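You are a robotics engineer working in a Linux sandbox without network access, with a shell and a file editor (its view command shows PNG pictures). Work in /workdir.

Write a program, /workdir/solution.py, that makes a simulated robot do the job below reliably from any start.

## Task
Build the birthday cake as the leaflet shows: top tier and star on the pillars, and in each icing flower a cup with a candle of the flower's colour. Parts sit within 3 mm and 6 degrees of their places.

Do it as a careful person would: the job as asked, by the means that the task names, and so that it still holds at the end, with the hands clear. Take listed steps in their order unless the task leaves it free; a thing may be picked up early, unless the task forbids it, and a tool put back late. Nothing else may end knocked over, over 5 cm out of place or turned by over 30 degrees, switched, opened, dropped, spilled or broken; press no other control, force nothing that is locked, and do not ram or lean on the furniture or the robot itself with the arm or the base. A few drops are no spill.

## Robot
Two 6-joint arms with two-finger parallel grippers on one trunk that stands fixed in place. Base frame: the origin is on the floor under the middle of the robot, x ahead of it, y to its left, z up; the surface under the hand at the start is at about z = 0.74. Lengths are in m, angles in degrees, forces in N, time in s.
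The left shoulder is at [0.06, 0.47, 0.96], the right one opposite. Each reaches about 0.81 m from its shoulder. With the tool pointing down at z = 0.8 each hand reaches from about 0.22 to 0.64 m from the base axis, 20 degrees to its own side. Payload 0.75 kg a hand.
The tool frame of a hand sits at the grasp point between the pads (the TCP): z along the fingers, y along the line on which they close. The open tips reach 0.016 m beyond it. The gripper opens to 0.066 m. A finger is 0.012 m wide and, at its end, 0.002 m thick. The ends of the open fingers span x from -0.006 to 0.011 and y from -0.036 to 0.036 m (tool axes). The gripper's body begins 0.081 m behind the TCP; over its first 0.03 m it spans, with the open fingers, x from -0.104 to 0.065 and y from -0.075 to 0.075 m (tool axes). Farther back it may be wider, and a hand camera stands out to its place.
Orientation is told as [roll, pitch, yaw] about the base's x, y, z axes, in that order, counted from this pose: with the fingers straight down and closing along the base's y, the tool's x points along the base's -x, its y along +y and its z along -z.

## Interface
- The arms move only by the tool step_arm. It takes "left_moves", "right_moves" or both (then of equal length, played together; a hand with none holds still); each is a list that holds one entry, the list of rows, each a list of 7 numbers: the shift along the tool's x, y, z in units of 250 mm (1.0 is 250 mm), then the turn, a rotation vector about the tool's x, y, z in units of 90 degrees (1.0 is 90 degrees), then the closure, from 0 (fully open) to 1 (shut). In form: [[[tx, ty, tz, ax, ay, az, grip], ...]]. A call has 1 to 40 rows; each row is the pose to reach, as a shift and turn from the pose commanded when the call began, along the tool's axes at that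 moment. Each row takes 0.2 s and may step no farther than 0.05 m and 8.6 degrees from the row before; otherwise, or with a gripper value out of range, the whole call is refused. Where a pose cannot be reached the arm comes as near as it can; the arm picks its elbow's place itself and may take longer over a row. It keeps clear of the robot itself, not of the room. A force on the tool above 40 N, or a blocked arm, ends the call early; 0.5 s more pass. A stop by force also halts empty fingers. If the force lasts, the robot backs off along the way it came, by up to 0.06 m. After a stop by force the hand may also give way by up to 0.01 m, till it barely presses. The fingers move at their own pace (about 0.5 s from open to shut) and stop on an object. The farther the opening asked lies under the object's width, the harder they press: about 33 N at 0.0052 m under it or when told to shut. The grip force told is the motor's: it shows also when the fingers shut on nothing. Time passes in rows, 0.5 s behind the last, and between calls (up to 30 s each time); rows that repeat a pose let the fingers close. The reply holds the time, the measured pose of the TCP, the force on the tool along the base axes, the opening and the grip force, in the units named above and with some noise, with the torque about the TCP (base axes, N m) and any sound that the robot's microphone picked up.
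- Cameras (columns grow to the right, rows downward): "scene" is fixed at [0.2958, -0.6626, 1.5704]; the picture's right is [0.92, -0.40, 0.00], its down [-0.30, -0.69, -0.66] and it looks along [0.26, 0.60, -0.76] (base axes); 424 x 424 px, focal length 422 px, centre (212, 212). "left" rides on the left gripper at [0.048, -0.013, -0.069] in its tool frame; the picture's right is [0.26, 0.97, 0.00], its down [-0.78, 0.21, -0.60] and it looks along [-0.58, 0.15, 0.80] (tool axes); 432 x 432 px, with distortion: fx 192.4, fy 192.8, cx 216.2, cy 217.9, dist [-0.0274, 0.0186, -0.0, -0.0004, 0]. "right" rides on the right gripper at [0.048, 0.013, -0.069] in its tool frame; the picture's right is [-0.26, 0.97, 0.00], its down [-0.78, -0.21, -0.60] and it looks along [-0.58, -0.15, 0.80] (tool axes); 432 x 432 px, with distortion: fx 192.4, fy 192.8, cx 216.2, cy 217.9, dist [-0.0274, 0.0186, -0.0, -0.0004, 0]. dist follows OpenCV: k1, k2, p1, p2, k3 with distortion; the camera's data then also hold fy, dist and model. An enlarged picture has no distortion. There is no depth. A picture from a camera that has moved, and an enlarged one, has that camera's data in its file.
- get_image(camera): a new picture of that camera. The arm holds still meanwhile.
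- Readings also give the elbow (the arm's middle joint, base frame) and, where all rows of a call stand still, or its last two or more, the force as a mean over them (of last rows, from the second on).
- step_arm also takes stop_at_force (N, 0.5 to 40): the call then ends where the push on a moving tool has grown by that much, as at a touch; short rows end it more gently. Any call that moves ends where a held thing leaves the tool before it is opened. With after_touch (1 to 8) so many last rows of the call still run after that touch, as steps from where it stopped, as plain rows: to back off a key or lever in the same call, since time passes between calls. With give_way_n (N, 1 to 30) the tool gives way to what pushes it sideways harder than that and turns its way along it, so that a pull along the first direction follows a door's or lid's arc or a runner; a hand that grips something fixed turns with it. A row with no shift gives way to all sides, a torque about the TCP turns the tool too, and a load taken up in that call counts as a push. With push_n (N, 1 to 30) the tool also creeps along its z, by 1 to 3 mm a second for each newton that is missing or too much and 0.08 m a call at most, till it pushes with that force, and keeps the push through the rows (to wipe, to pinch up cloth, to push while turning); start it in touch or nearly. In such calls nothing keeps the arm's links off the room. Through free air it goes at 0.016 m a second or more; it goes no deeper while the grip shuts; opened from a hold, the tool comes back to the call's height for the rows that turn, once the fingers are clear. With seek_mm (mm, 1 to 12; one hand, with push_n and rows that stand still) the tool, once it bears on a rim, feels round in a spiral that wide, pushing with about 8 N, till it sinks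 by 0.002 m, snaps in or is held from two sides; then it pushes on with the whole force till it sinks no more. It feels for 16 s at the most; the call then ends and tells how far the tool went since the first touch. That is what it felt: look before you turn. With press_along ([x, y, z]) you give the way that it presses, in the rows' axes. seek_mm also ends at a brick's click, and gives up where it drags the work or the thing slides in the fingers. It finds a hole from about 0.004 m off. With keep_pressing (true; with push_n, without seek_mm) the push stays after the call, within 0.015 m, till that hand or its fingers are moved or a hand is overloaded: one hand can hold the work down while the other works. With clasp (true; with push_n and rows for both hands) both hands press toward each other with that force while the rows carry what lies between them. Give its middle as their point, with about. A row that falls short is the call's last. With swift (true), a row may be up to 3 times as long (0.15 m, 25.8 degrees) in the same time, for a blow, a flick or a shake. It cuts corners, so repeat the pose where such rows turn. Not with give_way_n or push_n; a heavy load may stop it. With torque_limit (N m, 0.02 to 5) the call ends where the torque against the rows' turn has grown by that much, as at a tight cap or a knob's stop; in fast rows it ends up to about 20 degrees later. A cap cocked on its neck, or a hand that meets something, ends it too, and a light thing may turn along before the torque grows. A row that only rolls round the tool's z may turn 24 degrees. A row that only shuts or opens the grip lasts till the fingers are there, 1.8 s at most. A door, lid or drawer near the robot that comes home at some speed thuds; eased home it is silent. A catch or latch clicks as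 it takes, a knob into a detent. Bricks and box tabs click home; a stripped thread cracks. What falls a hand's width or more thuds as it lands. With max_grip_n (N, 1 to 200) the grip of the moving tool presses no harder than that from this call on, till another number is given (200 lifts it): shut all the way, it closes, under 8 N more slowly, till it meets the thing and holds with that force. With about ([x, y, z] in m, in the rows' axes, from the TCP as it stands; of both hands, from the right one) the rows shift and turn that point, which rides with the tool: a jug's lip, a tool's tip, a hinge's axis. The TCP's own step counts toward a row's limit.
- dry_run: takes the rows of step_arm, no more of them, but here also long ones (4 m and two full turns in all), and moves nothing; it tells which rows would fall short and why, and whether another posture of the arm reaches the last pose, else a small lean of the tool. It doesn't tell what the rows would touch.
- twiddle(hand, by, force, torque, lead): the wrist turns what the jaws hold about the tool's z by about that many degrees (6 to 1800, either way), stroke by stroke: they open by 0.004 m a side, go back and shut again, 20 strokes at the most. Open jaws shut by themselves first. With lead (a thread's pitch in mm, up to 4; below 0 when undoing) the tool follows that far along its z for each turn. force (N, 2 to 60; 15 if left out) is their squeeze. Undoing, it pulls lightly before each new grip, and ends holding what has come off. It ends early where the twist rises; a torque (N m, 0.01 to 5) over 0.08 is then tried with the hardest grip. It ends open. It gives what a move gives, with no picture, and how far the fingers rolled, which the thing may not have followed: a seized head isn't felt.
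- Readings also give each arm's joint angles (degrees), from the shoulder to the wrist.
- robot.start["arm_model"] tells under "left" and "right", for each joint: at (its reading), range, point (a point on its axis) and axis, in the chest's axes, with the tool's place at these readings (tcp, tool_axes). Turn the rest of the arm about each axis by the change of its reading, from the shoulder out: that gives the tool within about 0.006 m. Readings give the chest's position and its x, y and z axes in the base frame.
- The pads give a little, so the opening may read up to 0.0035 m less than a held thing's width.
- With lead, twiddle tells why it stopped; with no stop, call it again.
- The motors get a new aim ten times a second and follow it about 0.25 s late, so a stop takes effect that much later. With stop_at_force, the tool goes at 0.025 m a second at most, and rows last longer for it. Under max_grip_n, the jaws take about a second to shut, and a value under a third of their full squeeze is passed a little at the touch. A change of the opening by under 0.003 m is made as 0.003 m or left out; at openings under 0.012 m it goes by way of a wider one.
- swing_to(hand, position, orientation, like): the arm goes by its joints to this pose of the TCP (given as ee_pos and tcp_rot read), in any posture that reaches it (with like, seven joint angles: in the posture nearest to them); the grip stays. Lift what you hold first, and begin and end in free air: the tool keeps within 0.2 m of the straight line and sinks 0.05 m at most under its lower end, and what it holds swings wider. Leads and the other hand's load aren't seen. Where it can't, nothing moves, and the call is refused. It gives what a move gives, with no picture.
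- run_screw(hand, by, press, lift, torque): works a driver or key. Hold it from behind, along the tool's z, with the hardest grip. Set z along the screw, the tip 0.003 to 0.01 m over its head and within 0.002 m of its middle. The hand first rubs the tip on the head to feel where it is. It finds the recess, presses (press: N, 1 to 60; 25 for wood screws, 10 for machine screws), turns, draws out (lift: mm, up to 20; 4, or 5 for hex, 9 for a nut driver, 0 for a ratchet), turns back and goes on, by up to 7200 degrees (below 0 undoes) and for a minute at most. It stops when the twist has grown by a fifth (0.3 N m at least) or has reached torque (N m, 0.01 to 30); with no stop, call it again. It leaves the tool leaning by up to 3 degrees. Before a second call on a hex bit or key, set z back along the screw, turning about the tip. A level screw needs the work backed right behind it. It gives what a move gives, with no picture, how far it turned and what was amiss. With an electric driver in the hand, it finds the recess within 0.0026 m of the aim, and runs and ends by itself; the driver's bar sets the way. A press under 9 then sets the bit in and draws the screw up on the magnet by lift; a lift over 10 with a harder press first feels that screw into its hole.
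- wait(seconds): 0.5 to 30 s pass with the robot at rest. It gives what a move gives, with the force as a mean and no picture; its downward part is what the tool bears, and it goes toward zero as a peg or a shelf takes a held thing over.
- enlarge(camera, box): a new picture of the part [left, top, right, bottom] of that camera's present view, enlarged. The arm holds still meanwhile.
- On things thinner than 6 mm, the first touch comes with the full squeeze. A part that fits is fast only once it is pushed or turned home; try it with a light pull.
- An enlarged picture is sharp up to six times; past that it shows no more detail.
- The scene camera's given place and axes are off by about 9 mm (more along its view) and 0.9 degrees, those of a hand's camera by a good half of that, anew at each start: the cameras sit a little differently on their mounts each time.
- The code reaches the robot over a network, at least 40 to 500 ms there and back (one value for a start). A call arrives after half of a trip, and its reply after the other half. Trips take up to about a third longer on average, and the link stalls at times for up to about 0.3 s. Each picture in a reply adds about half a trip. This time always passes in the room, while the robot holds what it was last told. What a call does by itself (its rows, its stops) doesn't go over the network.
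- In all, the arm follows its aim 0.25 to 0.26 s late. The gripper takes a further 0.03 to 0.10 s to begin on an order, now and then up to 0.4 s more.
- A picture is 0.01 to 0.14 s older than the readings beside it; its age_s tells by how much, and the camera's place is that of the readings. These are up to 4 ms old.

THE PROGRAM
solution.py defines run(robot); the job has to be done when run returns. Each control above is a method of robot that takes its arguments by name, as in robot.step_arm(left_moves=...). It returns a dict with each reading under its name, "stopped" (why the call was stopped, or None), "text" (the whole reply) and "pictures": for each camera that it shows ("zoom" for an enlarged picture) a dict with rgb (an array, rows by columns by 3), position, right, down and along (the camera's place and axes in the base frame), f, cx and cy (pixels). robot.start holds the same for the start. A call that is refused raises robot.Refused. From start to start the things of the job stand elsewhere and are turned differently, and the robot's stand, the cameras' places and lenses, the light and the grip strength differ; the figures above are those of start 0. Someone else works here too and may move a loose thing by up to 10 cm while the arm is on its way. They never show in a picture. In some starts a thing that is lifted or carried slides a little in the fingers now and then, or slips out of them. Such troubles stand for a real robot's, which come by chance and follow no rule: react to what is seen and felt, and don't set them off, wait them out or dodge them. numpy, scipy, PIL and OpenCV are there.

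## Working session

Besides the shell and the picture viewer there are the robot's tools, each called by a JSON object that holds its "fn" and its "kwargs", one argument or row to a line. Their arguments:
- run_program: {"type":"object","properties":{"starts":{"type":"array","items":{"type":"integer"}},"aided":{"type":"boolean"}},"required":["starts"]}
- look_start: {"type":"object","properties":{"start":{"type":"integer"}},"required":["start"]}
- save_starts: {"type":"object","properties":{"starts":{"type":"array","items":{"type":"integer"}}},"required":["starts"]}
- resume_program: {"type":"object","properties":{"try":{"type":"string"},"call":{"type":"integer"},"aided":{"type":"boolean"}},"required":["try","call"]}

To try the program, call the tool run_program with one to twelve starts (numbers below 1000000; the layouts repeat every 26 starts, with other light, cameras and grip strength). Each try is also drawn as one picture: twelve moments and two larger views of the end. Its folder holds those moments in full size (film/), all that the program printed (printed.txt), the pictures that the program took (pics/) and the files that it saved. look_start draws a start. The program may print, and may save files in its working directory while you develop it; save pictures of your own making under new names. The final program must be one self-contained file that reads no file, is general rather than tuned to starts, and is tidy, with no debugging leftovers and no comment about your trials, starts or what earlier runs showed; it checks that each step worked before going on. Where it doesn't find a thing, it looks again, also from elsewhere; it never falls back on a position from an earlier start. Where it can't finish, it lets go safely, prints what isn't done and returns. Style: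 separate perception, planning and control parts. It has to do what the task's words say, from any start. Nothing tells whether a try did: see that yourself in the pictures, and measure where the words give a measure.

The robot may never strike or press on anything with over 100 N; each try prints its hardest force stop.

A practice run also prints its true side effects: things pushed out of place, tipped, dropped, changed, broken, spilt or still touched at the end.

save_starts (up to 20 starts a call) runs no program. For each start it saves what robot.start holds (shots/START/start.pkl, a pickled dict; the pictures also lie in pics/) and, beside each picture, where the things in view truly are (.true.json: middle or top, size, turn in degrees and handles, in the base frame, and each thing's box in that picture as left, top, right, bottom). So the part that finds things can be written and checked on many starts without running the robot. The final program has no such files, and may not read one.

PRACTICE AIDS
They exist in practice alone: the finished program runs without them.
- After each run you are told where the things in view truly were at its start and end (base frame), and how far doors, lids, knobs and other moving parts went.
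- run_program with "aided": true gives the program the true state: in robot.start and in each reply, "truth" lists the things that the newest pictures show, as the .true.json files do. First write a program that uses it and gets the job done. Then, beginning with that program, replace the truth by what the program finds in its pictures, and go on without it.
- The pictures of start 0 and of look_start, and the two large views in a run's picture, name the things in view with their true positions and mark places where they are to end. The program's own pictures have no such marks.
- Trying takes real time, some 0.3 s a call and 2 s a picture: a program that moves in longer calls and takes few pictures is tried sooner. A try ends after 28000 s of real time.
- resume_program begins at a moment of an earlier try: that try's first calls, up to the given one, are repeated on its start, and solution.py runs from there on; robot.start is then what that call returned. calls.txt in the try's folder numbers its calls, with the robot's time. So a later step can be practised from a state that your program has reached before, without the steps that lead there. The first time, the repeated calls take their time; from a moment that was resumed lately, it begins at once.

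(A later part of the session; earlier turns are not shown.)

```bash
cd /workdir; cat src/c_*.py src/d_*.py
```

```text
# ======================================================================================
# Perception: pictures, and fitting models to their edges
# ======================================================================================

class View:
    """A picture, freed of distortion, with the true pose of its camera."""

    def __init__(self, picture, pose, station=None, occluders=()):
        self.pose, self.station, self.occluders = pose, station, list(occluders)
        self.lens = np.array([[picture["f"], 0, picture["cx"] - 0.5],
                              [0, picture.get("fy", picture["f"]), picture["cy"] - 0.5], [0, 0, 1]])
        self.focal, self.rgb = picture["f"], np.ascontiguousarray(picture["rgb"])
        if picture.get("dist") is not None:
            self.rgb = cv2.undistort(self.rgb, self.lens, np.asarray(picture["dist"], float))
        self.size = np.array(self.rgb.shape[1::-1])
        self.smooth = cv2.GaussianBlur(self.rgb.astype(np.float32), (0, 0), 0.9)

    @property
    def eye(self):
        return self.pose[:3, 3]

    def project(self, points):
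        local = (points - self.eye) @ self.pose[:3, :3]
        return local[..., :2] / np.maximum(local[..., 2:], 1e-3) * np.diag(self.lens)[:2] + self.lens[:2, 2]

    def slopes(self, points):
        """Change of the pixel of each point with its position (2 x 3 for each)."""
        local = (points - self.eye) @ self.pose[:3, :3]
        right, down, along = self.pose[:3, :3].T
        depth = np.maximum(local[:, 2:], 1e-3)
        rows = [right - along * local[:, :1] / depth, down - along * local[:, 1:2] / depth]
        return np.stack(rows, 1) * self.focal / depth[:, None]

    def scale(self, point):
        """Pixels to the metre at a point."""
        return self.focal / max((point - self.eye) @ self.pose[:3, 2], 1e-2)

    def contains(self, pixels, margin=2):
        return ((pixels >= margin) & (pixels <= self.size - 1 - margin)).all(-1)

    def lookup(self, image, pixels):
        """Values of an image at pixels (rows x columns x 2); zero outside."""
        pixels = np.clip(pixels, -9, 9999).astype(np.float32)
        return cv2.remap(image, pixels[..., 0], pixels[..., 1], cv2.INTER_LINEAR)

    def covered_by(self, things):
        """Mask of the pixels within the outlines of things."""
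        mask = np.zeros(self.rgb.shape[:2], np.uint8)
        for thing in things:
            points = apply(thing.pose, thing.shape.corners)
            points = points[(points - self.eye) @ self.pose[:3, 2] > 5 * MM]
            if len(points) > 2:
                cv2.fillConvexPoly(mask, cv2.convexHull(self.project(points).astype(np.int32)), 1)
        return cv2.dilate(mask, np.ones((7, 7), np.uint8)) > 0

    def edge_field(self):
        """Thin edges of the picture, each as its strength times (cos, sin) of twice its normal."""
        light = self.smooth.mean(2, keepdims=True) + 12
        gx, gy = (contrast(cv2.Sobel(self.smooth, cv2.CV_32F, dx, 1 - dx, scale=1 / 8), light)
                  for dx in (1, 0))
        doubled = np.dstack([(gx * gx - gy * gy).sum(2), 2 * (gx * gy).sum(2)])
        steepness, normal = np.sqrt(length(doubled)), bearing(doubled) / 2
        step = np.dstack([np.cos(normal), np.sin(normal)])
        grid = np.dstack(np.meshgrid(*map(np.arange, self.size)))
        ahead, behind = (self.lookup(steepness, grid + s * step) for s in (1, -1))
        crest = (steepness >= ahead) & (steepness > behind)
        return (unit(doubled) * (crest * edge_strength(steepness))[..., None]).astype(np.float32)


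def contrast(change, light):
    """A change of colour relative to the light there; hue counts more than brightness."""
    grey = change.mean(-1, keepdims=True)
    return (2.5 * change - 1.9 * grey) / light


def edge_strength(steepness):
    return steepness ** 2 / (steepness ** 2 + 0.03 ** 2)


RAY_STEPS = np.geomspace(0.7 * MM, 0.16, 44)


def visible_edges(thing, view, scenery):
    """Edge points of a thing that a view should show, with their pixels and normals there."""
    points, along = thing.shape.edges(apply(inverse(thing.pose), view.eye))
    points, along = apply(thing.pose, points), along @ thing.pose[:3, :3].T
    pixels = view.project(points)
    keep = view.contains(pixels) & (points[:, 2] > TABLE_Z - 2 * MM)
    points, along, pixels = points[keep], along[keep], pixels[keep]
    steps = np.minimum(RAY_STEPS, 0.8 * length(view.eye - points)[:, None])
    rays = points[:, None] + unit(view.eye - points)[:, None] * steps[..., None]
    keep = clearance([thing], rays, 0.0).min(1) > -0.15 * MM
    others = [t for t in [*scenery, *view.occluders] if t is not thing]
    keep[keep] = clearance(others, rays[keep], 0.0).min(1) > -0.6 * MM
    points, along, pixels = points[keep], along[keep], pixels[keep]
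    slopes = view.slopes(points)
    direction = (slopes @ along[..., None])[..., 0]
    weights = np.clip(length(direction) * length(view.eye - points) / view.focal, 0, 1)
    normals = unit(direction)[:, ::-1] * [1, -1]
    return points, pixels, normals, slopes, weights


def edges_across(view, pixels, normals, reach):
    """Offsets and strengths of the picture's edges along the normal through each pixel."""
    offsets = np.arange(-reach - 2, reach + 3)
    line = pixels[:, None] + normals[:, None] * offsets[:, None]
    side = 1.2 * (normals[:, ::-1] * [1, -1])[:, None]
    colours = sum(view.lookup(view.smooth, line + s * side) for s in (-1, 0, 1)) / 3
    light = cv2.blur(colours.mean(2), (5, 1), borderType=cv2.BORDER_REPLICATE)[:, 1:-1] + 12
    change = length(contrast(colours[:, 2:] - colours[:, :-2], 2.0))
    before, here, after = change[:, :-2], change[:, 1:-1], change[:, 2:]
    crest = (here >= before) & (here > after) & view.contains(line[:, 2:-2], 4)
    fine = (after - before) / np.maximum(2 * (2 * here - before - after), 1e-6)
    return offsets[2:-2] + fine * crest, crest * edge_strength(here / light[:, 1:-1])


class Guess:
    """A thing whose pose is to be fitted, and how far it may plausibly lie from that pose."""

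    def __init__(self, thing, position, angle, axes=np.eye(3), pivot=None):
        self.thing, self.expected = thing, thing.pose.copy()
        self.pivot = thing.shape.centre if pivot is None else apply(inverse(thing.pose), pivot)
        spread = np.r_[np.broadcast_to(position, 3) * MM, np.broadcast_to(angle, 3) * DEG]
        frame = np.kron(np.eye(2), axes)
        self.stiffness = frame @ np.diag(spread ** -2.0) @ frame.T
        self.score, self.seen, self.information = 0.0, 0, np.zeros((6, 6))

    def departure(self):
        at = shift(self.pivot)
        return difference(self.thing.pose @ at, self.expected @ at)


def refine(guesses, views, scenery, tolerance=1.2 * MM, drift=0.05 * DEG):
    """Moves the guessed things until their edges lie on the edges of the pictures.

    The camera of each station may turn by about the drift (one for all, or one each). A guess then holds the share of
    its visible edge points that were met (score), their number (seen) and what they tell.
    """
    stations = list({view.station: None for view in views})
    first, size = 6 * len(guesses), 6 * len(guesses) + 3 * len(stations)
    given, turned = [view.pose for view in views], np.zeros((len(stations), 3))
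    for width in tolerance * np.array([1.0, 0.6, 0.35, 0.15, 0.0]):
        blocks = []
        for (g, guess), view in itertools.product(enumerate(guesses), views):
            points, pixels, normals, slopes, weights = visible_edges(guess.thing, view, scenery)
            if len(points) < 5:
                continue
            scale = view.scale(points.mean(0))
            finest = max(0.7, 0.15 * MM * scale)
            spread = max(width * scale, finest)
            offsets, strengths = edges_across(view, pixels, normals, int(2.5 * spread) + 2)
            push = (normals[:, None] @ slopes)[:, 0]
            rows = np.zeros((len(points), size))
            pivot = apply(guess.thing.pose, guess.pivot)
            rows[:, 6 * g:6 * g + 6] = np.c_[push, np.cross(points - pivot, push)]
            s = first + 3 * stations.index(view.station)
            rows[:, s:s + 3] = -np.cross(points - view.eye, push)
            blocks.append((g, rows, offsets, strengths, weights, spread, finest))
        prior = np.diag(np.r_[np.zeros(first), np.repeat(np.broadcast_to(drift, len(stations)), 3) ** -2])
        for g, guess in enumerate(guesses):
            prior[6 * g:6 * g + 6, 6 * g:6 * g + 6] = guess.stiffness
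        away = np.concatenate([guess.departure() for guess in guesses] + [turned.ravel()])
        step = np.zeros(size)
        for _ in range(5):
            system, wanted, tally = np.zeros((size, size)), np.zeros(size), np.zeros((len(guesses), 2))
            for g, rows, offsets, strengths, weights, spread, finest in blocks:
                misses = offsets - (rows @ step)[:, None]
                pulls = strengths * np.exp(-0.5 * (misses / spread) ** 2)
                total = pulls.sum(1) + 1e-9
                trust = weights * total / (total + 0.15) / (2 * finest) ** 2
                system += rows.T @ (rows * trust[:, None])
                wanted += rows.T @ (trust * (pulls * offsets).sum(1) / total)
                met = (strengths * (np.abs(misses) < 1.6 * finest)).max(1)
                tally[g] += weights @ np.minimum(met / 0.35, 1), weights.sum()
            step = np.linalg.solve(system + prior, wanted - prior @ away)
        turned += step[first:].reshape(-1, 3)
        for g, guess in enumerate(guesses):
            own = slice(6 * g, 6 * g + 6)
            guess.thing.pose = nudged(guess.thing.pose, step[own], apply(guess.thing.pose, guess.pivot))
            guess.score, guess.seen = tally[g, 0] / (tally[g, 1] + 5), tally[g, 1]
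            guess.information = system[own, own]
        for view, pose in zip(views, given):
            view.pose = nudged(pose, np.r_[0, 0, 0, turned[stations.index(view.station)]])
    for view, pose in zip(views, given):
        view.pose = pose


def best_matches(shape, poses, offsets, views, scenery, blur, count=3):
    """The poses, each shifted by one of the offsets, whose edges best overlay the pictures."""
    fields = []
    for view in views:
        width = max(1.0, blur * view.scale(apply(poses[0], shape.centre)))
        fields.append(cv2.GaussianBlur(view.edge_field(), (0, 0), width) * width * 2.5)
    found = []
    for pose in poses:
        votes, total = np.zeros(len(offsets)), 5.0
        for view, field in zip(views, fields):
            _, pixels, normals, slopes, weights = visible_edges(Thing("", shape, pose), view, scenery)
            some = slice(None, None, 1 + len(pixels) // 130)
            if len(pixels):
                moved = pixels[some, None] + np.swapaxes(slopes[some] @ offsets.T, 1, 2)
                angle = 2 * bearing(normals[some])
                facing = np.c_[np.cos(angle), np.sin(angle)]
                overlay = np.minimum((view.lookup(field, moved) * facing[:, None]).sum(2), 0.8)
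                votes += weights[some] @ overlay * some.step
                total += weights.sum()
        found.append((votes.max() / total, shift(offsets[votes.argmax()]) @ pose))
    return [pose for _, pose in sorted(found, key=lambda f: -f[0])[:count]]


# ======================================================================================
# Perception: finding things by their colours, and calibrating the arms on the cake
# ======================================================================================

def ramp(value, low, high):
    return np.clip((value - low) / (high - low), 0, 1)


def likeness(view, colour):
    """How much each pixel looks like a colour, from 0 to 1. A speck also stands out around it."""
    red, green, blue = np.moveaxis(np.log(view.smooth + 6), -1, 0)
    red, blue, lit = red - green, blue - green, ramp(view.smooth.max(2), 30, 55)

    def standing_out(value):
        size = int(np.clip(0.035 * view.focal / (view.eye[2] - TABLE_Z), 9, 99)) | 1
        return cv2.morphologyEx(value, cv2.MORPH_TOPHAT, np.ones((size, size), np.uint8))

    from_white = np.hypot(red - 0.02, (blue + 0.12) * 0.7)
    looks = {
        "mint": lambda: ramp(-red, 0.0, 0.07) * ramp(blue, -0.5, -0.35) * ramp(-blue, -0.15, -0.05),
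        "pink": lambda: ramp(red, 0.25, 0.4) * ramp(blue, -0.25, -0.12),
        "blue": lambda: ramp(blue, 0.05, 0.2) * ramp(-red, 0.05, 0.15),
        "yellow": lambda: ramp(-blue, 0.35, 0.6) * ramp(-red, -0.35, -0.25),
        "white": lambda: ramp(-from_white, -0.15, -0.07),
        "board": lambda: ramp(red + blue, -0.08, 0.06) * ramp(red, -0.05, 0.05),
        "wood": lambda: ramp(-blue, 0.2, 0.32) * ramp(red, 0.05, 0.14),
        "white speck": lambda: ramp(-from_white, -0.2, -0.1) * ramp(standing_out(-from_white), 0.04, 0.12),
        "pink speck": lambda: ramp(standing_out(red), 0.06, 0.22) * ramp(red + 1.5 * blue, 0.1, 0.3),
        "blue speck": lambda: ramp(standing_out(blue - red), 0.08, 0.28) * ramp(blue, -0.08, 0.06),
        "yellow speck": lambda: ramp(standing_out(-blue), 0.12, 0.35) * ramp(-red, -0.5, -0.38),
        "gold speck": lambda: ramp(standing_out(-blue), 0.15, 0.4) * ramp(-blue, 0.55, 0.8),
    }
    return (lit * looks[colour]()).astype(np.float32)


class Mosaic:
    """Colours that several views agree on, in level layers over a part of the table."""

    def __init__(self, views, low, high, cell=2 * MM, ignored=()):
        self.views, self.low, self.cell = views, np.asarray(low, float)[:2], cell
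        self.size = tuple(int(n) for n in (np.asarray(high)[:2] - self.low) / cell + 1)
        self.x, self.y = np.meshgrid(*(a + cell * np.arange(n) for a, n in zip(self.low, self.size)))
        self.clear = [np.float32(~view.covered_by(
            [t for t in view.occluders if t.name == "finger"] + list(ignored))) for view in views]
        self.likeness, self.layers = {}, {}

    def points(self, z):
        return np.dstack([self.x, self.y, np.full_like(self.x, z)])

    def layer(self, colour, z):
        level = int(round(z / self.cell))
        if colour not in self.likeness:
            self.likeness[colour] = [np.dstack([likeness(view, colour) * clear, clear])
                                     for view, clear in zip(self.views, self.clear)]
        if (colour, level) not in self.layers:
            total = np.zeros(self.x.shape + (2,), np.float32)
            for view, image in zip(self.views, self.likeness[colour]):
                plane = np.array([X * self.cell, Y * self.cell, np.r_[self.low, level * self.cell] - view.eye])
                to_pixels = view.lens @ view.pose[:3, :3].T @ plane.T
                depth = np.float32((to_pixels[2, 0] * (self.x - self.low[0]) + to_pixels[2, 1]
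                                    * (self.y - self.low[1])) / self.cell + to_pixels[2, 2])
                weight = (depth > 0.03) * (0.3 / np.maximum(depth, 0.25)) ** 2
                total += weight[..., None] * cv2.warpPerspective(
                    image, to_pixels, self.size, flags=cv2.INTER_LINEAR | cv2.WARP_INVERSE_MAP)
            self.layers[colour, level] = total[..., 0] / (total[..., 1] + 0.15)
        return self.layers[colour, level]

    def votes(self, spots, pose):
        """For a pose over each cell, the weighted sum of what its spots find.

        A spot is a colour, points in the pose's frame, and a weight for their mean.
        """
        votes = np.zeros(self.x.shape, np.float32)
        for colour, points, weight in spots:
            for point in apply(pose, points):
                (x, y), (wide, high) = np.rint(point[:2] / self.cell).astype(int), self.size
                if abs(x) < wide and abs(y) < high:
                    source = self.layer(colour, point[2])[max(y, 0):high + min(y, 0), max(x, 0):wide + min(x, 0)]
                    votes[max(-y, 0):high - max(y, 0), max(-x, 0):wide - max(x, 0)] += source * (weight / len(points))
        return cv2.blur(votes, (3, 3))

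    def footprint(self, things):
        """Mask of the cells under things."""
        mask = np.zeros(self.x.shape, np.uint8)
        for thing in things:
            cells = (apply(thing.pose, thing.shape.corners)[:, :2] - self.low) / self.cell
            cv2.fillConvexPoly(mask, cv2.convexHull(cells.astype(np.int32)), 1)
        return mask > 0

    def above_halo(self, votes, radius):
        """How far votes stand above those on a ring round them."""
        ring = np.rint(circle(radius / self.cell)[:-1:6, :2]).astype(int)
        pad = np.abs(ring).max()
        wide, (rows, columns) = np.pad(votes, pad, mode="edge"), votes.shape
        return votes - sum(wide[y:y + rows, x:x + columns] for x, y in ring + pad) * (1.3 / len(ring))

    def peaks(self, poses, votes, count=1, apart=0.0):
        """The best placings of the poses by their votes, as (vote, pose), a distance apart."""
        best, which = np.full(self.x.shape, -1.0), np.zeros(self.x.shape, int)
        for index, own in enumerate(votes):
            which[own > best] = index
            best = np.maximum(best, own)
        found = []
        for _ in range(count):
            at = np.unravel_index(best.argmax(), best.shape)
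            found.append((best[at], shift([self.x[at], self.y[at], 0]) @ poses[which[at]]))
            best[np.hypot(self.x - self.x[at], self.y - self.y[at]) <= apart] = -1
        return found

    def matches(self, spots, poses, count=1, apart=0.0):
        return self.peaks(poses, (self.votes(spots, pose) for pose in poses), count, apart)


def cake_by_colour(views, around, spread):
    """The level pose near a point at which the flowers best match the colours, with its vote."""
    mosaic = Mosaic(views, around[:2] - spread - 0.08, around[:2] + spread + 0.08, 3 * MM)
    petals = circle(9 * MM)[:-1:12]
    spots = [(colour, flower + petals, 0.11) for colour, flower in zip(FLOWER_COLOURS, FLOWERS)]
    spots.append(("mint", apply(turn(Z, 30 * DEG), FLOWERS), 0.34))
    return mosaic.matches(spots, planar(0, 0, CAKE_TOP, np.arange(0, 180, 6) * DEG))[0]


def frame_of(half_x, half_y, z=0.0):
    """Points round a rectangle."""
    corners = np.array([[1, 1], [-1, 1], [-1, -1], [1, -1], [1, 1]]) * [half_x, half_y]
    return sampled(np.c_[corners, [z] * 5], 0.04)[0]


def settle_on_edges(thing, views, scenery, tolerances):
    """Fits a thing that stands level; returns the share of its edges that was met."""
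    guess = Guess(thing, (20, 20, 0.5), (0.1, 0.1, 5))
    for tolerance in tolerances:
        refine([guess], views, scenery, tolerance)
    return guess.score


def find_fixtures(views, cake):
    """The two boards and the leaflet, as far as they show."""
    mosaic = Mosaic(views, (0.1, -0.8), (1.15, 0.8), 5 * MM, [cake])
    spots = [("board", frame_of(0.102, 0.132), 0.7), ("board", frame_of(0.05, 0.07), 0.3),
             ("board", frame_of(0.122, 0.152), -0.5)]
    found = [(vote, Thing("board", BOARD, pose)) for vote, pose in
             mosaic.matches(spots, planar(0, 0, BOARD_TOP, np.arange(0, 180, 3) * DEG), 2, 0.22)]

    def on_card(across, heights):
        y, z = combinations(across, heights)
        return np.c_[-0.0965 * (1 - z / 0.265), y, z]

    heights = (0.01, 0.05, 0.1, 0.16)
    spots = [("white", on_card(np.linspace(-0.2, 0.2, 7), heights), 1.0),
             ("white", on_card((-0.222, 0.222), heights), -0.4),
             ("white", on_card(np.linspace(-0.2, 0.2, 7), [0.0]) - 0.012 * X, -0.4)]
    found += [(vote, Thing("leaflet", LEAFLET, pose)) for vote, pose in
              mosaic.matches(spots, planar(0, 0, TABLE_Z, np.arange(-60, 61, 3) * DEG))]
    things = [thing for vote, thing in found if vote > 0.3]
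    return [thing for thing in things if settle_on_edges(thing, views, things + [cake], (8 * MM, 3 * MM)) > 0.25]


def candidates(views, world, name, colour, low, high, fallen=False):
    """Points at which the colours suggest a part that is not yet known, the likeliest first.

    Only a part that may have fallen is sought on the cake too, and in every stance.
    """
    kind, (look, shown) = KINDS[name], KINDS[name].look
    known = [t for t in world.things() if t.name not in ("board", "stand") + ("cake",) * fallen]
    mosaic = Mosaic(views, low, high, ignored=known)
    on_board, at_cake = mosaic.footprint(world.named("board")), mosaic.footprint([world.cake])
    stances = list(kind.stances) if fallen or name in ("cup", "plate", "tier") else []
    ways = [(BOARD_TOP, stance, on_board) for stance in stances + [kind.in_hole] if stance is not None]
    ways += [(TABLE_Z, stance, ~on_board) for stance in stances]
    ways += [(CAKE_TOP, stance, at_cake) for stance in stances * fallen]
    poses, allowed = [], []
    for z, stance, where in ways:
        long = abs(stance[2, 2]) < 0.5 and np.ptp(shown[:, 2]) > 0.02
        centred = shift(-apply(stance, kind.middle) * [1, 1, 0]) @ stance
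        for yaw in np.arange(0, 180, 15 if long else 180) * DEG:
            poses.append(planar(0, 0, z, yaw) @ centred)
            allowed.append(where)
    across = np.ptp(kind.shape.corners[:, 0])
    votes = (mosaic.above_halo(mosaic.votes([(look.format(colour), shown, 1.0)], pose), across + 8 * MM) * where
             for pose, where in zip(poses, allowed))
    return [(vote, apply(pose, kind.middle))
            for vote, pose in mosaic.peaks(poses, votes, 12, max(across, 0.016)) if vote > 0.04]


def colour_of(candle, views):
    """The colour of a candle's stripes."""
    points = apply(candle.pose, on_axis(*range(20, 55)))
    shares = [sum(view.lookup(likeness(view, f"{colour} speck"), view.project(points[None])).mean()
                  for view in views) for colour in FLOWER_COLOURS[:3]]
    LOG('  colours', np.array(shares) * 10)
    return FLOWER_COLOURS[np.argmax(shares)]


def offset_grid(spread, step, axes=(X, Y)):
    ruler = np.arange(-spread, spread + step / 2, step)
    return np.stack(combinations(*[ruler] * len(axes)), -1) @ np.array(axes)


def resting_poses(world, kind, point):
    """The ways in which a part may rest with its middle over a point."""
    near = point + offset_grid(0.01, 0.01)
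    on_board = clearance(world.named("board"), near * [1, 1, 0] + (BOARD_TOP - 0.005) * Z) < 0
    on_cake = length((near - world.cake.pose[:3, 3])[:, :2]) < 0.085
    surfaces = ([(BOARD_TOP, stance) for stance in [*kind.stances, kind.in_hole] if on_board.any()]
                + [(CAKE_TOP, stance) for stance in kind.stances if on_cake.any()]
                + [(TABLE_Z, stance) for stance in kind.stances if not (on_board | on_cake).all()])
    poses = []
    for z, stance in surfaces:
        if stance is not None:
            period = 360 if abs(stance[2, 2]) < 0.5 else 360 / kind.symmetry if kind.symmetry else 1
            middle = apply(stance, kind.middle) * [1, 1, 0]
            poses += list(planar(*point[:2], z, np.arange(0, period, 15) * DEG) @ shift(-middle) @ stance)
    return np.array(poses)


def best_fit(guesses, views, scenery, head_start=0.0, **options):
    """Refines rival guesses of one thing and returns the best; the first may have a head start."""
    for guess in guesses:
        refine([guess], views, scenery, **options)
    return max(guesses, key=lambda guess: guess.score + head_start * (guess is guesses[0]))


def fit_part(name, poses, views, scenery, spread):
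    """The best fit of a resting part that starts from any of the poses, shifted within a spread."""
    step = max(1.0 * MM, spread / 12)
    starts = best_matches(KINDS[name].shape, poses, offset_grid(spread, step), views, scenery, step, 4)
    return best_fit([Guess(Part(name, pose), (4, 4, 1.5), (2, 2, 15)) for pose in starts], views, scenery)


def fit_again(part, views, scenery):
    """The fit of a resting part at the pose that it had or, if that is poor, a clear one nearby."""
    guess = best_fit([Guess(Part(part.name, part.pose), (2, 2, 1.5), (1.5, 1.5, 4))], views, scenery)
    if guess.score < 0.8:
        turned = [nudged(part.pose, np.r_[0, 0, 0, angle * Z], part.centre) for angle in np.arange(-24, 25, 6) * DEG]
        nearby = fit_part(part.name, np.array(turned), views, scenery, 10 * MM)
        if nearby.score > max(0.75, guess.score + 0.05):
            return nearby
    return guess


def fit_held(part, tool, views, scenery, drift=0.05 * DEG):
    """The best fit of a held part, which may have slid and swung between the pads."""
    pads, axes = apply(tool, PADS), tool[:3, :3]
    swung = [nudged(part.pose, np.r_[0, 0, 0, angle * axes[:, 1]], pads) for angle in np.arange(-42, 43, 6) * DEG]
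    slides = offset_grid(12 * MM, 1.2 * MM, (axes[:, 0], axes[:, 2]))
    starts = [part.pose] + best_matches(part.shape, np.array(swung), slides, views, scenery, 1.2 * MM, 2)
    guesses = [Guess(Part(part.name, pose), (2, 0.7, 2), (1.5, 4, 1.5), axes, pads) for pose in starts]
    return best_fit(guesses, views, scenery, 0.04, drift=drift)


def facing_like(pose, earlier):
    """The cake looks the same after half a turn: the one of its two poses that is like an earlier one."""
    if earlier is not None and abs(wrap(yaw_of(pose) - yaw_of(earlier))) > np.pi / 2:
        return pose @ turn(Z, np.pi)
    return pose


def sight_cake(view, rough):
    """The cake as one picture shows it, with no trust in the camera's pose; None if unclear."""
    poses = rough @ turn(Z, np.array([-3, 0, 3]) * DEG)
    guesses = []
    for pose in best_matches(CAKE, poses, offset_grid(8 * MM, 1.5 * MM), [view], [], 2 * MM, 2):
        guesses.append(Guess(Thing("cake", CAKE, pose), 20, 5, pivot=pose[:3, 3]))
        for tolerance in (4 * MM, 1.5 * MM):
            refine(guesses[-1:], [view], [], tolerance, drift=1e-6)
    best = max(guesses, key=lambda guess: guess.score)
    return best if best.score > 0.7 and best.seen > 130 else None


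class Calibration:
    """Finds the errors of both arms from what their cameras see of the cake."""

    FLOOR = np.diag(np.repeat([0.1 * MM, 0.03 * DEG], 3) ** 2)

    def __init__(self, arms):
        self.arms, self.sightings, self.cakes = arms, [], []

    def add(self, arm, view, guess, moved):
        """Takes in a sighting; one of a cake that has moved counts as one of another cake."""
        if moved:
            self.cakes.append([*guess.thing.pose[:2, 3], yaw_of(guess.thing.pose)])
        doubt = np.linalg.inv(guess.information + guess.stiffness) + self.FLOOR
        self.sightings.append((arm, view.told, inverse(view.pose) @ guess.thing.pose,
                               np.linalg.cholesky(np.linalg.inv(doubt)).T, len(self.cakes) - 1))

    def solve(self):
        """Sets the arms' errors, and returns the cake's latest pose."""
        groups = []
        for arm in self.arms:
            own = [s[1:] for s in self.sightings if s[0] is arm]
            if own:
                told, seen, weights, which = map(np.array, zip(*own))
                groups.append((arm.kinematics, arm.joints_at(told), seen, weights, which))

        def misfits(values):
            for arm, errors in zip(self.arms, values[:36].reshape(2, 18)):
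                arm.kinematics.errors = errors * Kinematics.SPREAD
            x, y, yaw = values[36:].reshape(-1, 3).T
            cakes, out = planar(x, y, CAKE_TOP, yaw), [values[:36]]
            for kinematics, q, seen, weights, which in groups:
                off = difference(kinematics.tool(q) @ kinematics.eye() @ seen, cakes[which])
                off = (weights @ off[..., None])[..., 0]
                out.append((off / (1 + (off ** 2).mean(1, keepdims=True) / 9) ** 0.25).ravel())
            return np.concatenate(out)

        start = np.concatenate([arm.kinematics.errors / Kinematics.SPREAD for arm in self.arms] + self.cakes)
        values = least_squares(misfits, start, x_scale="jac", max_nfev=25).x
        misfits(values)
        self.cakes = list(values[36:].reshape(-1, 3))
        return planar(*self.cakes[-1][:2], CAKE_TOP, self.cakes[-1][2])
```

```bash
cd /workdir; cat src/f_*.py; sed -n 1,170p src/g_*.py
```

```text
# ======================================================================================
# Planning: room for the arm, ways through the air, viewpoints and grasps
# ======================================================================================

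def hand_things(tool, opening):
    return [Thing("palm", PALM, tool)] + [Thing("finger", FINGER, pose) for pose in finger_poses(tool, opening)]


def arm_things(arm, q=None, opening=None):
    """An arm as things that are in the way of others: as it is, or empty at a posture and opening."""
    load = [arm.load] if arm.load and q is None else []
    q, opening = (arm.q, arm.opening) if q is None else (q, opening)
    elbow, wrist, _ = arm.kinematics.links(q + arm.kinematics.errors[:6])
    things = hand_things(arm.kinematics.tool(q), opening)
    for start, end in ((arm.kinematics.shoulder, elbow), (elbow, wrist)):
        along = turn(Z, bearing(end - start)) @ turn(Y, np.arccos(unit(end - start)[2]))
        things.append(Thing("link", LINK, shift(start) @ along))
    return things + load


def hand_room(tools, obstacles, opening, limit, stride=1, load=()):
    """Free space round a hand beyond its safety margins, at each of many poses; load: points that it holds."""
    fingers = np.vstack([*(apply(pose, FINGER.corners) for pose in finger_poses(np.eye(4), opening)), *load])
    points = apply(tools, np.vstack([fingers, PALM.corners])[::stride])
    margins = np.r_[np.interp(fingers[:, 2], [-0.04, 0], [3 * MM, 1 * MM]), [7 * MM] * len(PALM.corners)]
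    return np.minimum((clearance(obstacles, points, limit + 7 * MM) - margins[::stride]).min(-1), limit)


def room(arm, q, obstacles, opening=None, limit=0.02, stride=1):
    """Free space round the arm beyond its safety margins, at each of many joint readings.

    The hand is taken as it is, or empty at a given opening. A stride over 1 makes it a quick look.
    """
    q = np.atleast_2d(q)
    load = apply(arm.hold, arm.load.shape.edges(X)[0][::3]) if arm.load and opening is None else ()
    spare = hand_room(arm.kinematics.tool(q), obstacles, opening or arm.opening, limit, stride, load)
    told = arm.kinematics.nominal(q)    # the robot keeps clear of itself by its own reckoning
    if told[:, 0, 3].min() < 0.36:
        spare = np.minimum(spare, hand_room(told, [ROBOT_BODY], opening or arm.opening, limit, 2 * stride + 1))
    elbow, wrist, _ = arm.kinematics.links(q + arm.kinematics.errors[:6])
    forearm = elbow[:, None] + (wrist - elbow)[:, None] * np.linspace(0, 1, 7)[:, None]
    return np.minimum(spare, clearance(obstacles, forearm, limit + 0.055).min(1) - 0.055)


def travel_time(q, other):
    """A measure of the way between two postures."""
    return length((q - other) * [0.5, 0.5, 0.35, 0.2, 0.25, 0.15])


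def route(arm, goal, obstacles, margin=0.015):
    """Postures through which the arm gets to a goal, moving evenly by its joints."""
    kinematics, start = arm.kinematics, arm.q
    ends = kinematics.tool(np.array([start, goal]))[:, :3, 3]
    spare_at_ends = room(arm, [start, goal], obstacles)

    def is_free(a, b):
        q = np.linspace(a, b, int(travel_time(a, b) / 0.012) + 2)
        from_ends = length(kinematics.tool(q)[:, None, :3, 3] - ends)
        needed = np.minimum((spare_at_ends - 2 * MM + 0.15 * from_ends).min(1), margin)
        in_range = kinematics.allows(q) | (from_ends[:, 0] < 0.15)
        return in_range.all() and all((room(arm, q[i::4], obstacles) >= needed[i::4]).all()
                                      for i in range(min(4, len(q))))

    if is_free(start, goal):
        return [goal]
    nodes = [start, goal, arm.home]
    for q, (up, back) in itertools.product(
            (start, goal, (start + goal) / 2), ((0.04, 0), (0.08, 0.02), (0.14, 0.06), (0.1, 0.14))):
        retreat = up * Z - back * apply(turn(Z, q[0]), X)
        nodes.append(kinematics.joints(shift(retreat) @ kinematics.tool(q)))
    nodes += [np.r_[arm.home[:3], q[3:]] for q in (start, goal)]
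    nodes += [np.r_[q[0], arm.home[1:]] for q in (start, goal)]
    nodes = [q for q in nodes if np.isfinite(q).all()]
    reached, offers = {}, [(0.0, 0, [])]
    while offers:
        offers.sort(key=lambda offer: -offer[0] - travel_time(nodes[offer[1]], goal))
        cost, node, way = offers.pop()
        if node in reached or (way and not is_free(nodes[way[-1]], nodes[node])):
            continue
        if node == 1:
            return [nodes[n] for n in way[1:]] + [goal]
        reached[node] = cost
        offers += [(cost + 0.03 + travel_time(nodes[node], q), n, way + [node])
                   for n, q in enumerate(nodes) if n not in reached]
    raise Trouble(f"no free way for the {arm.hand} arm")


def viewpoints(arm, target, distances, off_axis=8 * DEG):
    """Postures from which the camera has a point in view beyond the fingertips, and its places."""
    kinematics = arm.kinematics
    heading, tilt, spin, distance = combinations(
        np.arange(0, 360, 20) * DEG, np.array([5, 20, 35, 50, 65]) * DEG,
        np.arange(0, 360, 45) * DEG, distances)
    attitude = tool_attitude(heading, tilt, spin)
    eye = kinematics.eye()[:3, 3]
    sight = Z * np.cos(off_axis) - unit(eye * [1, 1, 0]) * np.sin(off_axis)
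    eyes = target - apply(attitude, sight) * distance[:, None]
    q = kinematics.joints(shift(eyes - apply(attitude, eye)) @ attitude)
    good = np.isfinite(q[:, 0]) & (q[:, 2] > 30 * DEG) & (q[:, 4] > 22 * DEG)
    return q[good], eyes[good]


def first_with_room(arm, q, cost, obstacles, margin=0.015):
    """The indices of the postures that have room, the cheapest first."""
    order = np.argsort(cost)[:np.isfinite(cost).sum()]
    for batch in np.array_split(order, len(order) // 16 + 1):
        if len(batch):
            yield from batch[room(arm, q[batch], obstacles) >= margin]


def best_viewpoint(arm, points, distances, steepness, obstacles, scenery, other_eyes=()):
    """A near posture from which points show at a slope, and not as they do from other eyes."""
    target = points.mean(0)
    q, eyes = viewpoints(arm, target, distances)
    sights = unit(eyes - target)
    rays = points[:, None] + unit(eyes[:, None] - points)[:, :, None] * np.geomspace(0.004, 0.13, 16)[:, None]
    hidden = (clearance(scenery, rays, 0.002).min(2) < 0.001).mean(1)
    cost = travel_time(q, arm.q) + 4 * hidden + 2 * np.maximum(0, np.abs(sights[:, 2] - steepness) - 0.1)
    cost += 3 * (length(eyes - target) - min(distances))
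    for eye in other_eyes:
        cost += 3 * np.maximum(0, np.abs(sights @ unit(eye - target)) - 0.5)
    for best in first_with_room(arm, q, cost, obstacles):
        return q[best]
    raise Trouble(f"the {arm.hand} camera cannot be brought to look there")


def covering_viewpoints(arm, middle, spread, distances, obstacles, count):
    """Viewpoints that between them show a square of the table steeply and from several sides."""
    points = middle + offset_grid(spread, spread / 5)
    q = np.vstack([viewpoints(arm, target, distances, 22 * DEG)[0]
                   for target in middle + offset_grid(spread / 2, spread / 2)])
    cameras = arm.kinematics.tool(q) @ arm.kinematics.eye()
    eyes, (across, down, depth) = cameras[:, :3, 3], np.moveaxis(apply(inverse(cameras), points), -1, 0)
    sights = eyes[:, None] - points
    worth = unit(sights)[..., 2] ** 3 * np.minimum(max(distances) / length(sights), 1)
    worth *= (np.abs(across) < depth) & (down > -depth) & (down < -0.15 * depth)
    need, fresh, chosen = np.ones(len(points)), np.ones(len(q)), []
    for _ in range(count):
        best = next(first_with_room(arm, q, -fresh * (worth @ need), obstacles), None)
        if best is not None:
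            chosen.append(q[best])
            need *= 1 - 0.6 * worth[best]
            fresh *= 1 - np.exp(-(length(eyes - eyes[best]) / (0.35 * min(distances))) ** 2)
    return short_tour(arm.q, chosen)


def short_tour(start, postures):
    tour, postures = [start], list(postures)
    while postures:
        tour.append(postures.pop(int(np.argmin(travel_time(np.array(postures), tour[-1])))))
    return tour[1:]


def varied_viewpoints(arm, target, obstacles, count):
    """Viewpoints in postures that differ as much as possible."""
    q, eyes = viewpoints(arm, target, (0.19, 0.26), 16 * DEG)
    steep = unit(eyes - target)[:, 2] > 0.6
    chosen = [arm.q]
    for _ in range(count):
        apart = length((q[:, None] - np.array(chosen)) * [2, 2, 1.5, 1, 1.5, 0.5]).min(1)
        best = next(first_with_room(arm, q, np.where(steep, -apart, np.inf), obstacles), None)
        if best is not None:
            chosen.append(q[best])
    return short_tour(arm.q, chosen[1:])


# ======================================================================================
# Planning: how a part is taken and put, and how the cake is brought within reach
# ======================================================================================

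def awkwardness(q):
    """A cost for postures in which the arm is hard to control."""
    return (np.maximum(0, 50 - q[..., 2] / DEG) ** 2 / 400 + np.maximum(0, 35 - q[..., 4] / DEG) ** 2 / 300
            + np.maximum(0, np.abs(q[..., 3]) / DEG - 80) / 60
            + np.maximum(0, np.abs(q[..., 5]) / DEG - 155) / 20)


class Stations:
    """Short paths of tool poses along which an arm might work, with their costs.

    Each pose of a path has its own obstacles. A cost is a lower bound until the room along
    its path is checked; slack is taken off the safety margins.
    """

    def __init__(self, arm, paths, scenes, opening, slack=0.0):
        self.arm, self.paths, self.scenes, self.opening, self.slack = arm, paths, scenes, opening, slack
        self.q = np.full(paths.shape[:-2] + (6,), np.nan)
        downward = paths[..., 0, 2, 2] < 0.1
        self.q[downward] = arm.kinematics.joints(paths[downward])
        cost = awkwardness(self.q).mean(-1) + length(np.diff(self.q, axis=-2)).sum(-1)
        self.cost, self.checked = np.where(np.isnan(cost), np.inf, cost), np.zeros(cost.shape, bool)

    @classmethod
    def from_above(cls, arm, tools, obstacles, opening, rise, slack=0.0):
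        paths = shift(np.outer([0, rise / 2, rise], Z)) @ tools[..., None, :, :]
        return cls(arm, paths, [obstacles] * 3, opening, slack)

    @classmethod
    def from_behind(cls, arm, tools, obstacles, opening, slack=0.0):
        return cls(arm, tools[..., None, :, :] @ np.array([np.eye(4), STAND_OFF]), [obstacles] * 2, opening, slack)

    def check(self, merit, count=40):
        """Checks the room at the unchecked stations of least finite merit."""
        merit = np.where(self.checked, np.inf, merit).ravel()
        which = np.argsort(merit)[:min(count, np.isfinite(merit).sum())]
        self.checked.flat[which] = True
        q, least = self.q.reshape(self.cost.size, -1, 6)[which], np.full(len(which), 5 * MM)
        for level, stride in [(0, 11), (0, 1)] + [(level, 3) for level in range(1, q.shape[1])]:
            left = least >= -self.slack
            if left.any():
                spare = room(self.arm, q[left, level], self.scenes[level], self.opening, 5 * MM, stride)
                least[left] = np.minimum(least[left], spare)
        self.cost.flat[which] += np.where(least < -self.slack, np.inf, (1 - least / (5 * MM)) ** 2)

    def best(self, limit=np.inf, extra=0.0):
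        """Index of the cheapest station with room, or None if it costs more than a limit."""
        while (merit := self.cost + extra).min() < limit:
            index = np.unravel_index(merit.argmin(), merit.shape)
            if self.checked[index]:
                return index
            self.check(np.where(merit < limit, merit, np.inf))
        return None

    def assortment(self, limit):
        """The indices of the cheapest station with room in every third row, as far as it is under a limit."""
        rows = np.arange(0, len(self.cost), 3)
        wanted = np.isin(np.arange(len(self.cost)), rows)[:, None] & (self.cost < limit)
        self.check(np.where(wanted, self.cost, np.inf), wanted.sum())
        return [(row, self.cost[row].argmin()) for row in rows if self.cost[row].min() < limit]


def cheapest(first, second, limit, symmetry=0):
    """The pair of stations in one row that costs least, under a limit: its cost and indices, or None.

    With a symmetry, only columns that lie an equal part of a whole turn apart go together.
    """
    def mates(costs):
        if not symmetry:
            return costs.min(1, keepdims=True)
        return np.tile(costs.reshape(len(costs), symmetry, -1).min(1), symmetry)

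    while (total := first.cost + mates(second.cost)).min() < limit:
        one = np.unravel_index(total.argmin(), total.shape)
        alone = np.full(total.shape, np.inf)
        alone[one] = 0
        other = np.unravel_index((second.cost + mates(alone)).argmin(), second.cost.shape)
        if first.checked[one] and second.checked[other]:
            return total[one], one, other
        for own, partner in ((first, second), (second, first)):
            merit = own.cost + mates(partner.cost)
            if not own.checked.flat[merit.argmin()]:
                own.check(np.where(merit < limit, merit, np.inf))
    return None


class Transfer:
    """How an arm takes a part (a grip, and the tool in the part's frame) and where it goes.

    It goes to a place on the cake, or is passed on at the goal by a sequel of the other arm.
    With neither, it is laid at the goal to be taken anew.
    """

    def __init__(self, arm, part, grip, grasp, goal=None, place=None, cost=0.0, sequel=None):
        self.arm, self.part, self.grip, self.grasp = arm, part, grip, grasp
        self.goal, self.place, self.cost, self.sequel = goal, place, cost, sequel


class Push:
    """One straight push on the cake's foil with shut fingers: the tool at the touch, and the way."""

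    def __init__(self, arm, tool, way):
        self.arm, self.tool, self.way = arm, tool, way


def steepest(poses, grasps):
    """For each row of grasps and each pose of a part, the tool pose that is most upright."""
    columns = np.einsum("pi,rsi->rps", poses[:, 2, :3], grasps[..., :3, 2]).argmin(-1)
    return poses @ np.take_along_axis(grasps, columns[..., None, None], 1)


def on_its_rest(part):
    """A part's pose, lifted onto the surface under it where it was measured a little too low."""
    sunk = np.array([TABLE_Z, BOARD_TOP, CAKE_TOP]) - apply(part.pose, part.shape.corners)[:, 2].min()
    return shift(Z * sunk[sunk < 3 * MM].max(initial=0.0)) @ part.pose


def laying_poses(world, part):
    """Poses in which a part may be laid on a free spot of a board, or of the table between the arms."""
    kind = part.kind
    x, y = combinations([-0.05, 0.0, 0.05], [-0.09, -0.045, 0.0, 0.045, 0.09])
    spots = [apply(board.pose, np.c_[x, y, 0 * x]) for board in world.named("board")]
    x, y = combinations(np.arange(0.26, 0.43, 0.04), np.arange(-0.12, 0.13, 0.04))
    on_table = np.c_[x, y, 0 * x + TABLE_Z]
    spots.append(on_table[clearance(world.named("board", "cake", "leaflet"), on_table, 0.1) > kind.shape.radius + 0.015])
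    spots, others = np.vstack(spots), [thing for thing in world.loose if thing is not part]
    spots = spots[clearance(others, spots + 0.01 * Z, 0.1) > kind.shape.radius + 0.015]
    lying = shift(-apply(kind.stances[0], kind.shape.centre) * [1, 1, 0]) @ kind.stances[0]
    return (shift(spots)[:, None] @ turn(Z, np.arange(0, 360, 20) * DEG) @ lying).reshape(-1, 4, 4)


GRAZE = shift(2 * MM * Z)                 # the fingertips may graze the surface that a part rests on
STAND_OFF = shift(-0.035 * Z)             # in a hand-over, a hand comes and goes along its fingers
FINGERTIP = np.array([PAD_X, 0, 16 * MM])
PUSH_GAP, PUSH_RISE = 0.01, 0.03          # the fingers come down and go up this far from the foil
WITHIN_REACH = np.array([0.41, -0.02])    # where the cake's flowers are easiest for the two arms


class Planner:
    """Chooses the next move for the world as it stands."""

    def __init__(self, arms, world, limit, slack=0.0):
        self.arms, self.world, self.limit, self.slack = arms, world, limit, slack
        self.taking, self.putting = functools.cache(self.taking), functools.cache(self.putting)

    def next_move(self, places):
        """A transfer or a push that helps to fill one of the places, or None."""
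        parts = sorted(self.world.parts_for(places[0]), key=lambda part: -self.nearness(part))
        if move := self.direct(places, parts) or first_answer(self.handover(places, part) for part in parts):
            return move
        for arm in sorted(self.arms, key=lambda arm: length(arm.kinematics.shoulder - parts[0].centre)):
            for grip, row in self.wishes(arm, places):
                if move := first_answer(self.relay(part, arm, grip, row) for part in parts):
                    return move
        return self.push(WITHIN_REACH, 0.06) or self.clear_cake()

    # ---- Transfers

    def taking(self, arm, part, grip):
        tools = on_its_rest(part) @ grip.grasps
        stations = Stations.from_above(
            arm, GRAZE @ tools, self.world.around([part]), grip.opening, part.kind.rise, self.slack)
        for failed in self.world.failures:
            off = difference(tools.reshape(-1, 4, 4), failed)
            alike = (length(off[:, :3]) < 8 * MM) & (length(off[:, 3:]) < 20 * DEG)
```

```bash
cd /workdir; sed -n 171,400p src/g_*.py
```

```text
            stations.cost += 0.8 * alike.reshape(tools.shape[:2])
        stations.cost += grip.cost
        return stations

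    def putting(self, arm, place, grip):
        return Stations.from_above(arm, self.world.cake.pose @ place.local @ grip.grasps, self.world.around(),
                                   grip.opening, place.kind.rise, self.slack - 1.5 * MM)

    def nearness(self, part):
        """A bonus for a part that lies in the way of the cake."""
        here = self.world.cake.pose[:2, 3]
        return 0.8 * (length(part.centre[:2] - np.linspace(here, WITHIN_REACH, 5)).min() < FOIL_RADIUS + 0.06)

    def direct(self, places, parts):
        """The best transfer of one of the parts to one of the places; far pillars come first."""
        best, bound = None, np.inf
        for arm, part, place in itertools.product(self.arms, parts, places):
            goal = self.world.cake.pose @ place.local
            bias = -self.nearness(part) - 25 * (place.name == "pillar") * length(goal[:3, 3] - arm.kinematics.shoulder)
            for grip in part.kind.grips:
                taking = self.taking(arm, part, grip)
                limit = min(self.limit, bound - bias)
                found = taking.cost.min() < limit and cheapest(
                    taking, self.putting(arm, place, grip), limit, part.kind.symmetry)
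                if found:
                    cost, one, other = found
                    turned = goal @ turn(Z, grip.sides[other[1]] - grip.sides[one[1]])
                    best, bound = Transfer(arm, part, grip, grip.grasps[one], turned, place, cost), cost + bias
        return best

    def holds(self, arm, part):
        """The ways in which an arm holds a part, or can take it just to pass it on."""
        if arm.load is part:
            yield Transfer(arm, part, arm.grip, inverse(arm.hold))
        for grip in part.kind.other_grips if part in self.world.loose else ():
            taking = self.taking(arm, part, grip)
            for index in taking.assortment(self.limit):
                yield Transfer(arm, part, grip, grip.grasps[index], cost=taking.cost[index])

    def receptions(self, arm, places):
        """For each grip, rows of its grasps by which an arm could put a part in, and their costs."""
        for grip in places[0].kind.grips:
            costs = np.full(len(grip.grasps), np.inf)
            for putting in (self.putting(arm, place, grip) for place in places):
                for index in putting.assortment(self.limit):
                    costs[index[0]] = min(costs[index[0]], putting.cost[index] + grip.cost)
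            if np.isfinite(costs).any():
                yield grip, grip.grasps[np.isfinite(costs)], costs[np.isfinite(costs), None]

    def handover(self, places, part):
        """A good way to pass a part through the air to an arm that can put it in, or None."""
        offers = []
        for giver, taker in itertools.permutations(self.arms):
            for grip, grasps, costs in self.receptions(taker, places):
                for offer in self.holds(giver, part):
                    spare = hand_room(grasps[:, ::3], hand_things(offer.grasp, offer.grip.opening), grip.opening, 6 * MM, 3)
                    total = costs + np.where(spare > 2 * MM, (1 - spare / (6 * MM)) ** 2, np.inf)
                    best = np.unravel_index(total.argmin(), total.shape)
                    offer.cost += total[best]
                    offer.sequel = Transfer(taker, part, grip, grasps[:, ::3][best])
                    offers.append(offer)
        offers = sorted((offer for offer in offers if offer.cost < self.limit), key=lambda offer: offer.cost)
        return first_answer(self.meeting(offer) for offer in offers[:12])

    def meeting(self, giving):
        """The transfer with a goal in the air at which both arms are at ease and have room, or None."""
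        taking, obstacles = giving.sequel, self.world.around([giving.part])
        x, y, z, heading, tilt, spin = combinations(
            (0.34, 0.42, 0.5), (-0.06, 0.0, 0.06), (0.96, 1.03), np.arange(-150, 151, 25) * DEG,
            np.arange(25, 86, 15) * DEG, np.arange(0, 360, 20) * DEG)
        poses = shift(np.c_[x, y, z]) @ tool_attitude(heading, tilt, spin) @ inverse(giving.grasp)
        give, take = (Stations.from_behind(own.arm, poses[:, None] @ own.grasp, obstacles, own.grip.opening, -4 * MM)
                      for own in (giving, taking))
        for stations in (give, take):
            stations.cost += (1 + stations.paths[..., 0, 2, 2]) ** 2 / 2
        for _ in range(8):
            if not (found := cheapest(give, take, self.limit)):
                return None
            index = found[1]
            giver = arm_things(giving.arm, give.q[index][0], giving.grip.width)
            if room(taking.arm, take.q[index], giver, taking.grip.opening).min() > 1.5 * MM:
                giving.goal = poses[index[0]]
                return giving
            give.cost[index] = np.inf
        return None

    def receiving(self, giver, taker, places):
        """The best way for an arm to take a part from the other hand, with little turning, or None."""
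        part, offers = giver.load, []
        obstacles = (self.world.around() + arm_things(giver, giver.q, giver.opening)
                     + hand_things(giver.tool, giver.grip.opening))
        for grip, grasps, costs in self.receptions(taker, places):
            stations = Stations.from_behind(taker, part.pose @ grasps, obstacles, grip.opening, self.slack)
            stations.cost += costs + 5 * np.nan_to_num(travel_time(stations.q[..., -1, :], taker.q))
            if index := stations.best(self.limit + 1):
                offers.append(Transfer(taker, part, grip, grasps[index], cost=stations.cost[index]))
        return min(offers, key=lambda offer: offer.cost, default=None)

    def wishes(self, arm, places):
        """Grips, each with a row of its grasps, by which an arm could put in a part that it finds laid down."""
        kind = places[0].kind
        for place, grip in itertools.product(places, kind.grips[::-1]):
            lean = lean_of(TOOL_DOWN @ steepest(kind.stances[0][None], grip.grasps))
            extra = np.where(lean < 47 * DEG, 0.5 * lean, np.inf)
            if index := self.putting(arm, place, grip).best(self.limit / 2, extra):
                yield grip, index[0]

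    def relay(self, part, taker=None, wanted=None, row=None):
        """The best way to lay a part elsewhere: for an arm to take it by a wanted grip, if one is given."""
        kind, obstacles, best, limit = part.kind, self.world.around([part]), None, self.limit + 1.5
        grips = [(arm, grip) for arm in self.arms for grip in kind.grips + kind.other_grips
                 if self.taking(arm, part, grip).best(self.limit)]
        if not grips:
            return None
        poses = laying_poses(self.world, part)
        if taker:
            tools = steepest(poses, wanted.grasps[[row]])[0]
            afterwards = Stations.from_above(taker, GRAZE @ tools, obstacles, wanted.opening, kind.rise, self.slack)
            givers = np.min([length(poses[:, :3, 3] - arm.kinematics.shoulder) for arm, _ in grips], axis=0)
            afterwards.check(afterwards.cost + np.maximum(0, givers - 0.6) * 10, 200)
            costs = np.where(afterwards.checked, afterwards.cost, np.inf)
        else:
            costs = np.where(poses[:, 2, 3] > BOARD_TOP - 2 * MM, 0.0, np.inf)
        poses, costs = poses[costs < self.limit / 2], costs[costs < self.limit / 2]
        for arm, grip in grips if len(poses) else ():
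            tools = steepest(poses, grip.grasps)
            laying = Stations.from_above(arm, GRAZE @ GRAZE @ tools, obstacles, grip.opening, kind.rise)
            laying.cost += costs
            if found := cheapest(self.taking(arm, part, grip), laying, limit):
                limit, one, other = found
                goal = tools[other] @ inverse(grip.grasps[one])
                best = Transfer(arm, part, grip, grip.grasps[one], goal, None, limit)
        return best

    def onward(self, arm, places, planned=None):
        """The best way on for a held part: to one of the places, with little turning of the hand."""
        part, offers = arm.load, []
        for place in places:
            seat, symmetry = self.world.seat(place), part.kind.symmetry
            turns = SIDES[::len(SIDES) // symmetry] if symmetry else SIDES
            first = 0 if symmetry else yaw_of(part.pose if planned is None else planned) - yaw_of(seat)
            goals = seat @ turn(Z, first + turns)
            stations = Stations.from_above(arm, goals @ inverse(arm.hold), self.world.around(),
                                           arm.grip.opening, part.kind.rise, self.slack)
            away = np.nan_to_num(travel_time(stations.q[:, -1], arm.q))
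            if index := stations.best(self.limit, 4 * np.minimum(away, 0.1) + 0.3 * away):
                offers.append(Transfer(arm, part, arm.grip, None, goals[index], place, stations.cost[index]))
        return min(offers, key=lambda offer: offer.cost, default=None)

    def setting_down(self, arm):
        """The best way to lay a held part down anywhere, from as low as the hand can go."""
        part = arm.load
        grasps = turn(Z, SIDES[::18] if part.name == "star" else SIDES) @ inverse(arm.hold)
        tools = steepest(laying_poses(self.world, part), grasps[None])[0]
        for drop in (0.002, 0.01, 0.025):
            stations = Stations.from_above(arm, shift(drop * Z) @ tools, self.world.around(),
                                           arm.grip.opening, part.kind.rise, self.slack)
            if index := stations.best(self.limit):
                goal = shift((drop - 0.002) * Z) @ tools[index] @ arm.hold
                return Transfer(arm, part, arm.grip, None, goal, None, stations.cost[index])
        return None

    def clear_cake(self):
        """A transfer that takes a part out of the cake's way, or None."""
        return first_answer(self.relay(part) for part in self.world.loose
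                     if self.nearness(part) and part.centre[2] < BOARD_TOP and not part.was_laid)

    # ---- Pushes

    def push(self, target, longest):
        """The push that brings the cake nearest to a point, or None."""
        here, others = self.world.cake.pose[:3, 3] * [1, 1, 0], self.world.fixtures + self.world.loose
        distances = np.arange(0, longest + MM, 0.01)
        ways = apply(turn(Z, np.arange(0, 360, 10) * DEG), np.outer(distances, X))
        spare = clearance(others, (here + ways)[:, :, None] + circle(FOIL_RADIUS, (TABLE_Z + 6 * MM) * Z)).min(2)
        free = np.minimum.accumulate(spare >= np.minimum(spare[:, :1] - 0.5 * MM, 4 * MM + 0.1 * distances), 1)
        gains = free * (length(target[:2] - here[:2]) - length(target[:2] - (here + ways)[..., :2]))
        for heading in np.argsort(-gains.max(1))[:(gains.max(1) > 4 * MM).sum()]:
            way = ways[heading, gains[heading].argmax()]
            offers = [(stations.cost[index], Push(stations.arm, stations.paths[index][0], way))
                      for stations in (self.pushing(arm, way) for arm in self.arms)
                      if (index := stations.best(self.limit))]
            if offers:
                return min(offers, key=lambda offer: offer[0])[1]
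        return None

    def pushing(self, arm, way):
        """Stations at which the shut fingertips push the cake's foil along a way."""
        cake, ahead = self.world.cake.pose, unit(way)
        veer, tilt, spin = combinations(
            np.arange(-75, 76, 15) * DEG, np.arange(25, 61, 5) * DEG, np.arange(4) * 90 * DEG)
        touch = cake[:3, 3] * [1, 1, 0] - ahead * (FOIL_RADIUS + 2 * MM) + (TABLE_Z + 6 * MM) * Z
        tools = shift(touch) @ tool_attitude(bearing(way) + veer, tilt, spin) @ shift(-FINGERTIP)
        back, up, none = -PUSH_GAP * ahead, PUSH_RISE * Z, np.zeros(3)
        offsets, scenes = [], []
        for moved, aside in ((none, none), (way / 2, none), (way, none), (none, back), (none, back + up), (way, back + up)):
            offsets.append(moved + aside)
            scenes.append([Thing("icing", ICING, thing.pose) if thing.name == "cake" and not aside.any() else thing
                           for thing in self.world.around(cake=shift(moved) @ cake)])
        stations = Stations(arm, shift(np.array(offsets)) @ tools[:, None], scenes, 1 * MM)
        stations.cost = np.nan_to_num(awkwardness(stations.q).max(-1), nan=np.inf, posinf=np.inf) + 0.2 * veer ** 2
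        return stations


def easiest(arms, world, question):
    """The first answer to a question from planners that put up with more and more."""
    for limit, slack in ((2.2, 0.0), (3.5, 1.5 * MM), (7.0, 3.5 * MM)):
        if answer := question(Planner(arms, world, limit, slack)):
            return answer
    raise Trouble("no move was found that has room")
```

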